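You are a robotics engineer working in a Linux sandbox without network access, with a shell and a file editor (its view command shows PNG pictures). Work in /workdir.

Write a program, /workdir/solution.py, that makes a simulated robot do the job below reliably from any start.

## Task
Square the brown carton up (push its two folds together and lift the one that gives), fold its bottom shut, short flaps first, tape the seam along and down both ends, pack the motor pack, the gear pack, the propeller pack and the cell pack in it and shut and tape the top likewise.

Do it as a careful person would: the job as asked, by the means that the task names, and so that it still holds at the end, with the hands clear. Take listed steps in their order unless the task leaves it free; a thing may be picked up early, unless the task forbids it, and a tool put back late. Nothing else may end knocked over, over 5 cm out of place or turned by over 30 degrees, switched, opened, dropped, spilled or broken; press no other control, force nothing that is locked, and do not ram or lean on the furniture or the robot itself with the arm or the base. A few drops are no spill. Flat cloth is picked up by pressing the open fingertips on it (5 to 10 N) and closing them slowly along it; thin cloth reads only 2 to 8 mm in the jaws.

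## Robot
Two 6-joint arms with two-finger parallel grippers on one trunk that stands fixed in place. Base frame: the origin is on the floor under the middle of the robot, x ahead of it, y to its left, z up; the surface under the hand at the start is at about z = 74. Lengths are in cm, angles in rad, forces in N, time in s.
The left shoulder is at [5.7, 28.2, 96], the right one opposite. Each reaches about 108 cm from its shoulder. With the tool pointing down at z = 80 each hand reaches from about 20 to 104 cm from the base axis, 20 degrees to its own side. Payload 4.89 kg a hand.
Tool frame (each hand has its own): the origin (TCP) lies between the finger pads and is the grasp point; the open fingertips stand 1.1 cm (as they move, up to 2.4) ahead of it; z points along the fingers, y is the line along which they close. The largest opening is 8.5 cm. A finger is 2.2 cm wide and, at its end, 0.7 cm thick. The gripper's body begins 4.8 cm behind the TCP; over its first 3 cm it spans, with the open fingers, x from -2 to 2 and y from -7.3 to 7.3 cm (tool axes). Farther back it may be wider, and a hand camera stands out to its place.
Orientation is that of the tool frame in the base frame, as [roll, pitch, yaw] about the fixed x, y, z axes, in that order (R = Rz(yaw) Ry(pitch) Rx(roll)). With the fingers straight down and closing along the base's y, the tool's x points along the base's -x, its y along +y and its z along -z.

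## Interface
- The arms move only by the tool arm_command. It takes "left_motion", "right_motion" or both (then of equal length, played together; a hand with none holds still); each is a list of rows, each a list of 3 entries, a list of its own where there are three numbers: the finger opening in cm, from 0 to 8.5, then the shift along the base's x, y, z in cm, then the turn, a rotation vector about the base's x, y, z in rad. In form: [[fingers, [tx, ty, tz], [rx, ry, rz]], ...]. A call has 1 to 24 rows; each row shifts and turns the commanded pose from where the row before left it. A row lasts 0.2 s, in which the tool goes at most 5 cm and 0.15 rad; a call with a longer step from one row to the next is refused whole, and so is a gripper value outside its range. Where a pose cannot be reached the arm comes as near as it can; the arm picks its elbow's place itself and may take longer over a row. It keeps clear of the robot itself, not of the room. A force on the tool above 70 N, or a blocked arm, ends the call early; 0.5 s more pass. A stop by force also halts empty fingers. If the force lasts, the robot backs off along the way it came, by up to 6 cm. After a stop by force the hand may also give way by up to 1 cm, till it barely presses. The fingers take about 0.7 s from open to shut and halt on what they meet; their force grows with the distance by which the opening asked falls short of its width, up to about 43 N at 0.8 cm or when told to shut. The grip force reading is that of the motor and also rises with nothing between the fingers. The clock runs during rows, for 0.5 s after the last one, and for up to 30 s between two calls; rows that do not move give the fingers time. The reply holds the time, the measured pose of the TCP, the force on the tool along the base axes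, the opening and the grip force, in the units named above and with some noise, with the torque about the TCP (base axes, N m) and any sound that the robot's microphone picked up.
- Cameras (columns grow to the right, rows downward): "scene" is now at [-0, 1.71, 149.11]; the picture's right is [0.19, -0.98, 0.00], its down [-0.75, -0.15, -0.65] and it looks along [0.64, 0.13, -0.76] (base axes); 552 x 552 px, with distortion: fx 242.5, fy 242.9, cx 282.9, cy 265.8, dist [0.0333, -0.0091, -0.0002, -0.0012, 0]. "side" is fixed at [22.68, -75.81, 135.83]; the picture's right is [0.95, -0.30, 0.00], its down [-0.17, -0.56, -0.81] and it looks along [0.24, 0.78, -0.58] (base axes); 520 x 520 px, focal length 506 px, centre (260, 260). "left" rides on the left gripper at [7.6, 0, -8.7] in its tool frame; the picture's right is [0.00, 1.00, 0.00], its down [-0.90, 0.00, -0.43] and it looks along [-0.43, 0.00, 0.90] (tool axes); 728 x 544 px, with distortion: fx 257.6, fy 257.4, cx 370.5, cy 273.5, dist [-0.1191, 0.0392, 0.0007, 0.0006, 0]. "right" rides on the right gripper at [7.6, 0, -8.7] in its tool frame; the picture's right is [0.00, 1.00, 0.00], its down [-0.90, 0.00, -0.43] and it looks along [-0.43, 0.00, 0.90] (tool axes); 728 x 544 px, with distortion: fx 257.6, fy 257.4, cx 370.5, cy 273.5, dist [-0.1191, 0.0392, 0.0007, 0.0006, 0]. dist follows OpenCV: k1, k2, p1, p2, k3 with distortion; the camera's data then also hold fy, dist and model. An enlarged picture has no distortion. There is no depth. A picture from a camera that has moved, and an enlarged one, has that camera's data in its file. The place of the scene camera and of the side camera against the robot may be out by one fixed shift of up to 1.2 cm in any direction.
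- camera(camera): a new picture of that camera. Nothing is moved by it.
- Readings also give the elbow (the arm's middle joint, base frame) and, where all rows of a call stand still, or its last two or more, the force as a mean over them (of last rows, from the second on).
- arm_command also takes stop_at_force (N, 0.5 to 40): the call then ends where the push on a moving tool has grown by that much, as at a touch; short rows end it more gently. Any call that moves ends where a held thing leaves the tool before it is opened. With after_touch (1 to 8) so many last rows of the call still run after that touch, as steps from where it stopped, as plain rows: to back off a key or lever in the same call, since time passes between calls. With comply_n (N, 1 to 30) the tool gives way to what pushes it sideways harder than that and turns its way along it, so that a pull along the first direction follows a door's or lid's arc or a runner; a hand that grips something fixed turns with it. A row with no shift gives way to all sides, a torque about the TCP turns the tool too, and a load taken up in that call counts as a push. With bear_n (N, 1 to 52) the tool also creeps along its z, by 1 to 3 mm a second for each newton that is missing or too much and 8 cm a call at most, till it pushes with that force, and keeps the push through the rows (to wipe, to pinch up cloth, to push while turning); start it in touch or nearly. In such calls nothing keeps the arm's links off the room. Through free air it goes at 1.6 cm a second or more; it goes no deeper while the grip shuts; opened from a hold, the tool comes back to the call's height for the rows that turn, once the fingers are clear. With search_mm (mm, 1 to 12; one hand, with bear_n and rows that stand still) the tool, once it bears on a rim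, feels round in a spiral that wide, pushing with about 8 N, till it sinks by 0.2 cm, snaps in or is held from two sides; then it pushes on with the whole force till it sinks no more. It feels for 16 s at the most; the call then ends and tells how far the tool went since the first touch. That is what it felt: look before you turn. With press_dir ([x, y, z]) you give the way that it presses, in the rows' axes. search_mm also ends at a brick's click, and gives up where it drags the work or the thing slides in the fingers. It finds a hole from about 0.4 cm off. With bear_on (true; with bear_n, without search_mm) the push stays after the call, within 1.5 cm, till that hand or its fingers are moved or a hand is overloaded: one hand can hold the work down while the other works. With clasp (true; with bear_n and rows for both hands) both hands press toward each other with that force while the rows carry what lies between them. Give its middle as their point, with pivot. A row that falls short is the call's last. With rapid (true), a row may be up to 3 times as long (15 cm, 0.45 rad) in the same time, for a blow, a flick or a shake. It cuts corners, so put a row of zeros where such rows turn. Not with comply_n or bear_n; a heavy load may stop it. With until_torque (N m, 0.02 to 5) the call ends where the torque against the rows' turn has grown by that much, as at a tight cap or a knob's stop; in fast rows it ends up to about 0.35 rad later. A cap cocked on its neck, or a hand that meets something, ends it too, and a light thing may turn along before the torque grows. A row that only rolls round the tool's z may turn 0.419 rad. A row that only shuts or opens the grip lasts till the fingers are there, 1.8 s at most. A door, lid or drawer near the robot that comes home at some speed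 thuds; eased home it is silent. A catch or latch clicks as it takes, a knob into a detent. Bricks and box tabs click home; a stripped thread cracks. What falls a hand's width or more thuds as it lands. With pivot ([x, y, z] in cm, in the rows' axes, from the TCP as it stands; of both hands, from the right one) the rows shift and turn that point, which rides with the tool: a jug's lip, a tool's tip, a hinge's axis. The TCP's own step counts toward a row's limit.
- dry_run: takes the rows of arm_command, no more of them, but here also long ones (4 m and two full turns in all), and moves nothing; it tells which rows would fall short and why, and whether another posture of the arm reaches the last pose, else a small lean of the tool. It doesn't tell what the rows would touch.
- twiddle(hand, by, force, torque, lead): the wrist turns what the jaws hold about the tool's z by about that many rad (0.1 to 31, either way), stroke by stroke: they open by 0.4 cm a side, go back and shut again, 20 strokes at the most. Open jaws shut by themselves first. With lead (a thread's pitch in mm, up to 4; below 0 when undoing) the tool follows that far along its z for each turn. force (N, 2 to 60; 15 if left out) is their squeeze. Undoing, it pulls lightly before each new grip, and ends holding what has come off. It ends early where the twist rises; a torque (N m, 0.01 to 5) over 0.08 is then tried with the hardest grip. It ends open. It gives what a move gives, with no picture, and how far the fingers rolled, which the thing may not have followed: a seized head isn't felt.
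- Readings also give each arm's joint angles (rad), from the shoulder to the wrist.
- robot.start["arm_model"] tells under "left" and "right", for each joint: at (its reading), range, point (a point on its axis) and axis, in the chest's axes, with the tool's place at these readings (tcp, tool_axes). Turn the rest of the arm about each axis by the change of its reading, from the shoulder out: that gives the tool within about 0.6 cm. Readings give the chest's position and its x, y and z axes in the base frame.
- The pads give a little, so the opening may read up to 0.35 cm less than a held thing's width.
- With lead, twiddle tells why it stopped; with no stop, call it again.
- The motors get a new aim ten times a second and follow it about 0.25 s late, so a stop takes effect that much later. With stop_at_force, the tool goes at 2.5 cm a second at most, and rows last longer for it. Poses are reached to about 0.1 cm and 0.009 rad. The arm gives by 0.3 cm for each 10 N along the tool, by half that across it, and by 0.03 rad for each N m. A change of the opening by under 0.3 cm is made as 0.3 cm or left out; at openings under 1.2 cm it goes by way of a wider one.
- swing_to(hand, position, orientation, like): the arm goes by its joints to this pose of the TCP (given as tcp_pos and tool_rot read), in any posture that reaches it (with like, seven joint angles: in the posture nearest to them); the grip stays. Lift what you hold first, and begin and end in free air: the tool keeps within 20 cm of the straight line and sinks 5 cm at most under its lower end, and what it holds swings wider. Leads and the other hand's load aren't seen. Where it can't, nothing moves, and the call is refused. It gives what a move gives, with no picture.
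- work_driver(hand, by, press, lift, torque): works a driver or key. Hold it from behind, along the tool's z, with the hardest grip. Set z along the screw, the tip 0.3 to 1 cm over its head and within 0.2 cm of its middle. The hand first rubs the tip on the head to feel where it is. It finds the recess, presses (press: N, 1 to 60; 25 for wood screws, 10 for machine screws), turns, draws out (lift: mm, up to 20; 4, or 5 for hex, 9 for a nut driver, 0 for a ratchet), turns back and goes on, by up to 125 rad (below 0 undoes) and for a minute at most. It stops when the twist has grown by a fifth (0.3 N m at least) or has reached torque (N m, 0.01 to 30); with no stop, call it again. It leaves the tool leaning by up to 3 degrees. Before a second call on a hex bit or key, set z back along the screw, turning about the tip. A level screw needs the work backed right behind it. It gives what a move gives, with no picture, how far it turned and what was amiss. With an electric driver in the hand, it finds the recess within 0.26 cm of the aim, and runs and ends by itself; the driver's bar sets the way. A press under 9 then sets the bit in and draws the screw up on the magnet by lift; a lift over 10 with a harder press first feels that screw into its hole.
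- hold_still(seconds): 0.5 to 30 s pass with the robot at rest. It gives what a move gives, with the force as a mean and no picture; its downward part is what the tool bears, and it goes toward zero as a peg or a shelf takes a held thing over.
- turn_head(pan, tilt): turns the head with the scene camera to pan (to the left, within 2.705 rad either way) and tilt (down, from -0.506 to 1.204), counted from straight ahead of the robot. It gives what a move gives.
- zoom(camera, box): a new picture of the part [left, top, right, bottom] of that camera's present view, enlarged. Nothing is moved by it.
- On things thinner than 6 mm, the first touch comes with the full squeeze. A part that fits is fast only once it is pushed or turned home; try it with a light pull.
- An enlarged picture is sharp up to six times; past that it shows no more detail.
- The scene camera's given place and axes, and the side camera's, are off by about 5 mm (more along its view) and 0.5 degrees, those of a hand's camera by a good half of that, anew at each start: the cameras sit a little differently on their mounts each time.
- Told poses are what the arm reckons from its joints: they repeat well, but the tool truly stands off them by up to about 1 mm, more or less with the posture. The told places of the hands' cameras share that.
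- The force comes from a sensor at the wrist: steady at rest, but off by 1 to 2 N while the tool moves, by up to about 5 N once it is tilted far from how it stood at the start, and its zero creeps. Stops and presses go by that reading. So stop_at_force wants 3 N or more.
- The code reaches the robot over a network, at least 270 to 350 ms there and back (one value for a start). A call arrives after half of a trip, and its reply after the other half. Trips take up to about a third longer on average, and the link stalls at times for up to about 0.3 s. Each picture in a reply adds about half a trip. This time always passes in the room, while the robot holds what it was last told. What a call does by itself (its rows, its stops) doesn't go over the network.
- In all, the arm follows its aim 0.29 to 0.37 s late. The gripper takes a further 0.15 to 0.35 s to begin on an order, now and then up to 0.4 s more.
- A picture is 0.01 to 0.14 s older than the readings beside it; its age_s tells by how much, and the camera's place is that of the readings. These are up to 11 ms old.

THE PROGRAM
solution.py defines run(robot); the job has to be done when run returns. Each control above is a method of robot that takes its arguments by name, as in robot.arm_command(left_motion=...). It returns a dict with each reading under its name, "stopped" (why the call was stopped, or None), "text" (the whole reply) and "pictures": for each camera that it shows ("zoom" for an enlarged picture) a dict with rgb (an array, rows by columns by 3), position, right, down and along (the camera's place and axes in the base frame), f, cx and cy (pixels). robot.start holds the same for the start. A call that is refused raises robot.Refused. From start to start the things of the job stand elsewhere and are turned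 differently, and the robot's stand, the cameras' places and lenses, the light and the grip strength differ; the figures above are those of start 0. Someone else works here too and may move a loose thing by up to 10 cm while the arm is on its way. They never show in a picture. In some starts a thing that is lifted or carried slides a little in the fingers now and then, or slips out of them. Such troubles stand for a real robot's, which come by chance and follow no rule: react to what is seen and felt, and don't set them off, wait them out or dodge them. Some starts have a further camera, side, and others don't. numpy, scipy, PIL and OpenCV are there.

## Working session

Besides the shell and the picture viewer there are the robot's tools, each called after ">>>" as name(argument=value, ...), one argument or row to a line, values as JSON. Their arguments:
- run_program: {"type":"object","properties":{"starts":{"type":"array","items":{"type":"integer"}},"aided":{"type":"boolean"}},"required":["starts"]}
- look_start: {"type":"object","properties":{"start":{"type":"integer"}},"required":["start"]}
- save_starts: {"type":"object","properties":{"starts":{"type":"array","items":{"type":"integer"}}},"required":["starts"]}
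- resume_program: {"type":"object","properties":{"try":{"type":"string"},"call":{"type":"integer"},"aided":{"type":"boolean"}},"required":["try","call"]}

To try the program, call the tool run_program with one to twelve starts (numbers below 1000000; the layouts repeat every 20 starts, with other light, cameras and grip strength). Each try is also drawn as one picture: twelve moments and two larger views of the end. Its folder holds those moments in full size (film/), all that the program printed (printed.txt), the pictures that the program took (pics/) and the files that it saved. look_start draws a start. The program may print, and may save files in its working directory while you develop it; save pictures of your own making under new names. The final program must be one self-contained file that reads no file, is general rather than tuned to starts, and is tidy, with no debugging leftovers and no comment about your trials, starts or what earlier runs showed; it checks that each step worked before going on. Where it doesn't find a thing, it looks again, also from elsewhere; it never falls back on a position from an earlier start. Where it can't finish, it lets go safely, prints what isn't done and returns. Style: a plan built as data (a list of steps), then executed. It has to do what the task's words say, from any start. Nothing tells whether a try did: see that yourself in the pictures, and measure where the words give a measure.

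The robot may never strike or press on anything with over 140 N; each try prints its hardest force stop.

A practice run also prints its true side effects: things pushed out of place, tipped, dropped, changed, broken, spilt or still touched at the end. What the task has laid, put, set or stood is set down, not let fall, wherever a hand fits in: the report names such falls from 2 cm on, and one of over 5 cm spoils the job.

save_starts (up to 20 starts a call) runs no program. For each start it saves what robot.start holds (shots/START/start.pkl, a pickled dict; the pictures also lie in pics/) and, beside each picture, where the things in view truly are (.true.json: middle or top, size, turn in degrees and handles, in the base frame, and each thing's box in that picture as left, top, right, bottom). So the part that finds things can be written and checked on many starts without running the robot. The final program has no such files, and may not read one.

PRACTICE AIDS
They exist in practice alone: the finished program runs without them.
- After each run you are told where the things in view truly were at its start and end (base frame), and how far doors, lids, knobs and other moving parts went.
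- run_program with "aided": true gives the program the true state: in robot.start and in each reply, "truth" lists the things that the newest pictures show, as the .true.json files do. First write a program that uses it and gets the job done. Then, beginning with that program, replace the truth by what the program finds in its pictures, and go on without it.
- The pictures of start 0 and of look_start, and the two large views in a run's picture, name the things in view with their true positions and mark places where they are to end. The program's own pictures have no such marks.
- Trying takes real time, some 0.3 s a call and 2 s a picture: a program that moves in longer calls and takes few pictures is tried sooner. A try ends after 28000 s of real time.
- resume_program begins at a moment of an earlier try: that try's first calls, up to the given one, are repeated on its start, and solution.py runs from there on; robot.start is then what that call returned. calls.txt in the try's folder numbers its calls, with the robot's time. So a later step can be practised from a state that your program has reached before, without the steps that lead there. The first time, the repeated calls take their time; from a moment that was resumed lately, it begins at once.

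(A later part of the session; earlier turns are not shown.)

View /workdir/pics/sheet104.png

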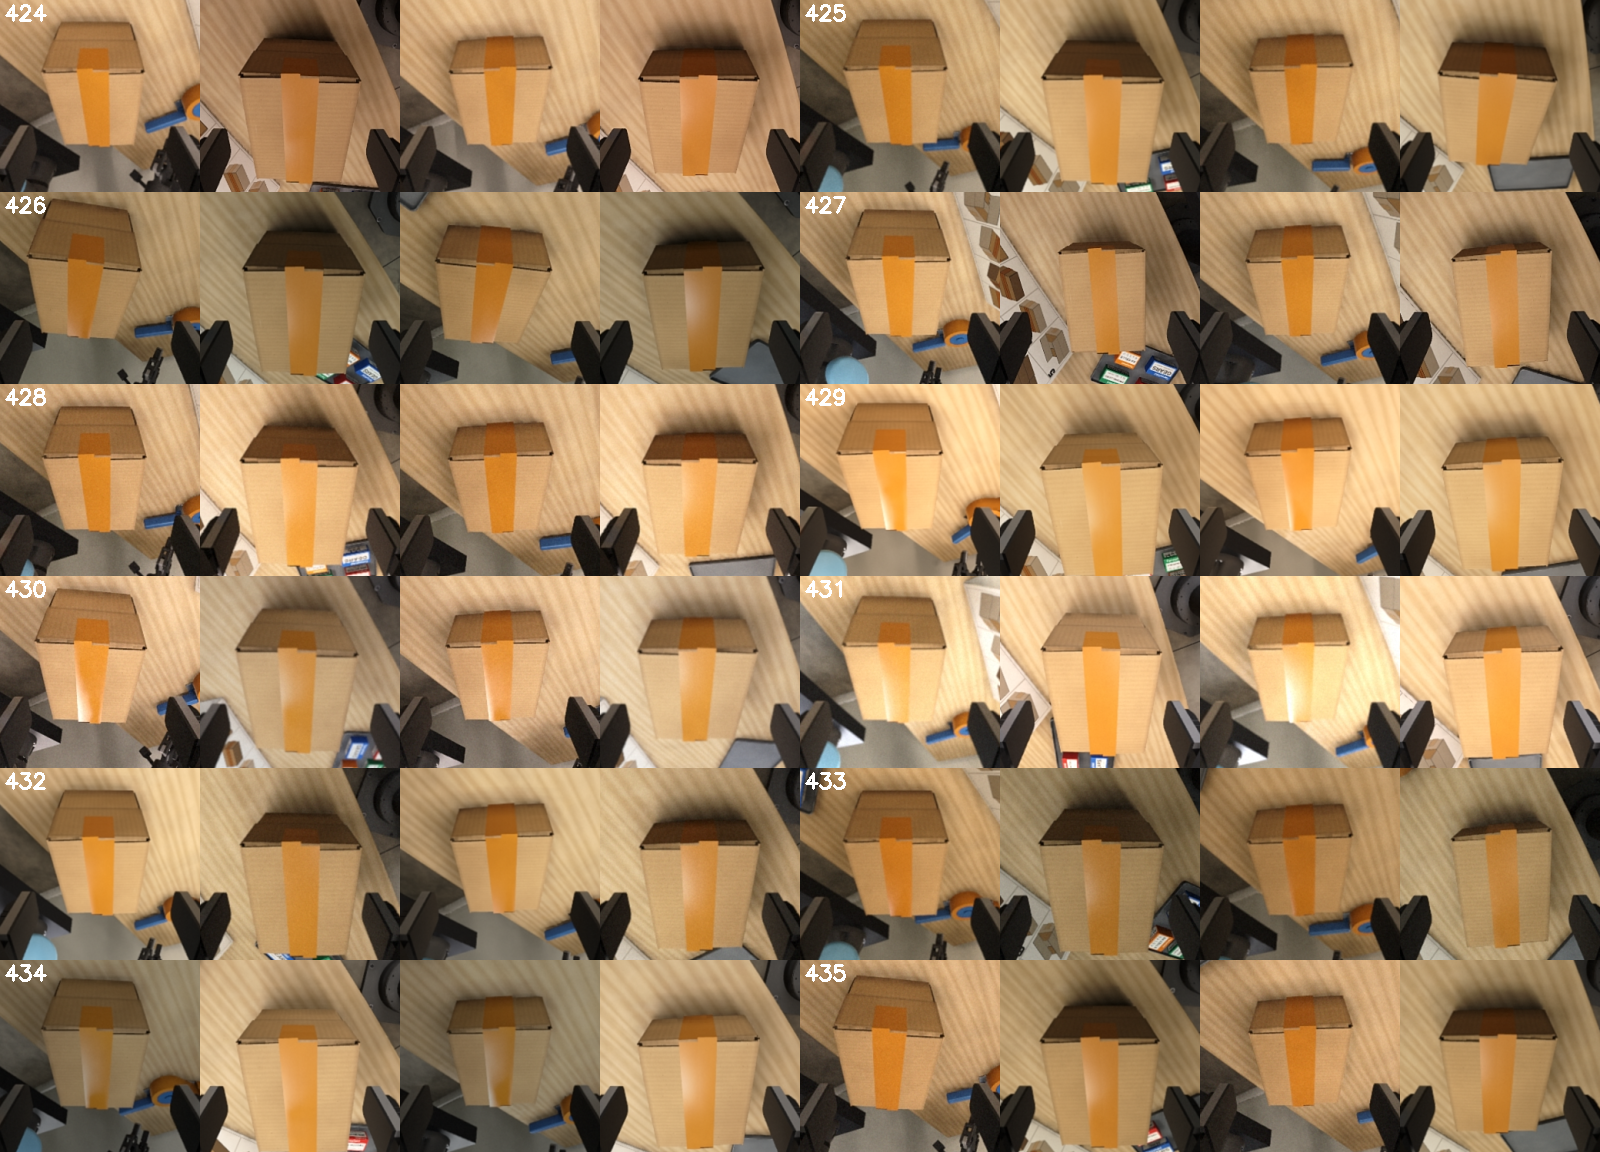

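View /workdir/pics/walls104.png

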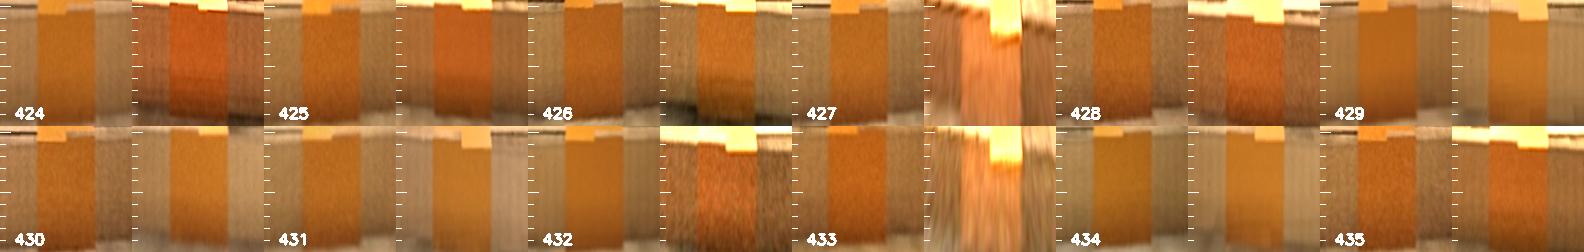

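```bash
cd /workdir && python3 - <<'EOF'
import cv2,glob,numpy as np
T=[]
for r,n in (('427',261),('427',494),('433',200),('433',495)):
    im=cv2.imread(glob.glob(f'runs/104_start{r}/pics/{n:03d}_right.png')[0])[185:275,290:470].astype(float)
    im=np.clip(255*(im/255)**0.6,0,255).astype(np.uint8)
    im=cv2.resize(im,None,fx=4,fy=4,interpolation=cv2.INTER_CUBIC); cv2.putText(im,f'{r} {n}',(5,25),0,0.8,(255,255,255),2); T.append(im)
cv2.imwrite('pics/m.png',np.vstack([np.hstack(T[:2]),np.hstack(T[2:])]))
EOF
ls runs/104_start427/film
```

```text
00_0s.png
01_61s.png
02_92s.png
03_142s.png
04_182s.png
05_260s.png
06_322s.png
07_452s.png
08_563s.png
09_774s.png
10_912s.png
11_1043s.png
```

View /workdir/pics/m.png

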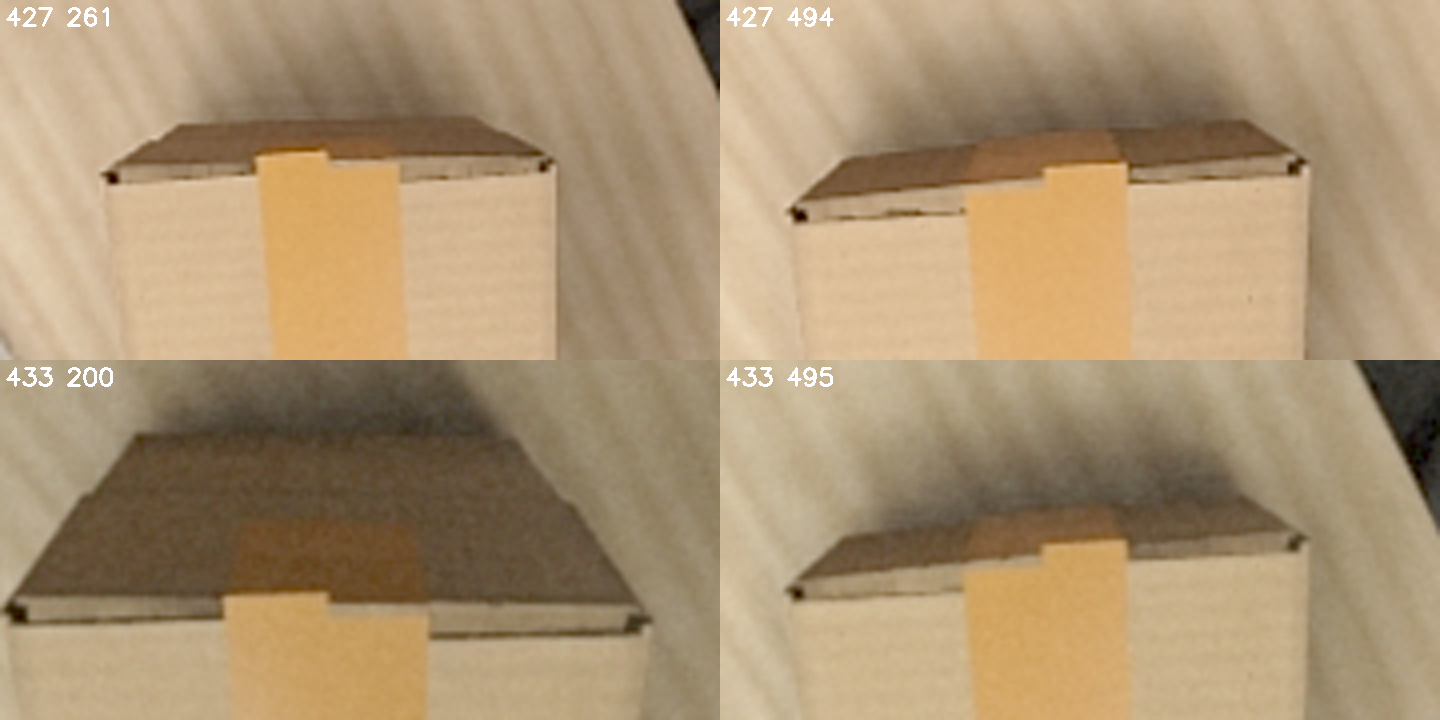

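View /workdir/runs/104_start433/film.png

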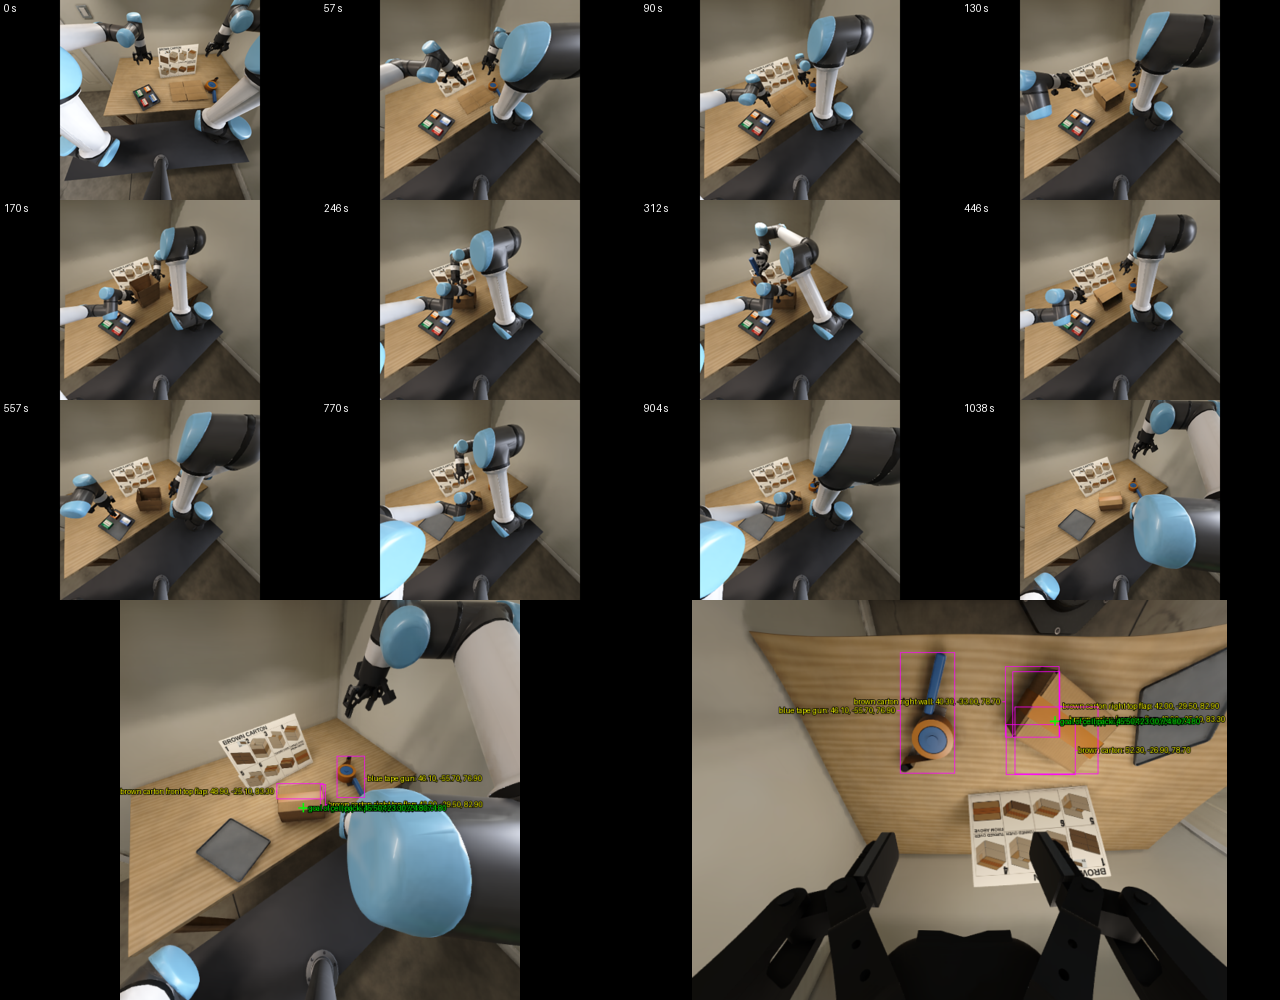

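```bash
cd /workdir && md5sum solution.py backup/solution_104.py && wc -l solution.py && grep -nE "^(import|from) " solution.py; echo '-- file use / truth / debugging:'; grep -nEi "open\(|pickle|truth|imread|imwrite|np\.(load|save)|TODO|debug|start ?[0-9]{1,3}\b|trial" solution.py; echo '-- prints:'; grep -n "print(" solution.py; echo '-- printed in the twelve tries:'; grep -H . runs/104_start*/printed.txt | cut -d/ -f2- | grep -v ':Done\.$'; grep -l '^Done\.$' runs/104_start*/printed.txt | wc -l
```

```text
0c118576b4d30cd6449105601e9e52b0  solution.py
0c118576b4d30cd6449105601e9e52b0  backup/solution_104.py
2275 solution.py
7:import math
8:from contextlib import suppress
10:import cv2
11:import numpy as np
12:from scipy.spatial.transform import Rotation
-- file use / truth / debugging:
-- prints:
1990:                print(f"Could not lay the tape gun down: {slip}.")
2263:            print(f"Could not {step.what}: {failure}.")
2275:    print("Not done: " + "; ".join(step.what for step in PLAN if step in undone) + "." if undone else "Done.")
-- printed in the twelve tries:
104_start426/printed.txt:Could not pack the gear pack: what the left hand held has slipped out.
104_start426/printed.txt:Could not pack the gear pack: what the left hand held has slipped out.
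104_start427/printed.txt:Could not tape the bottom: the tape did not take hold on the carton's end.
104_start430/printed.txt:Could not tape the bottom: the tape did not take hold on the carton's end.
104_start433/printed.txt:Could not tape the top: the tape did not take hold on the carton's end.
104_start434/printed.txt:Could not tape the bottom: the strip has parted on the seam.
12
```

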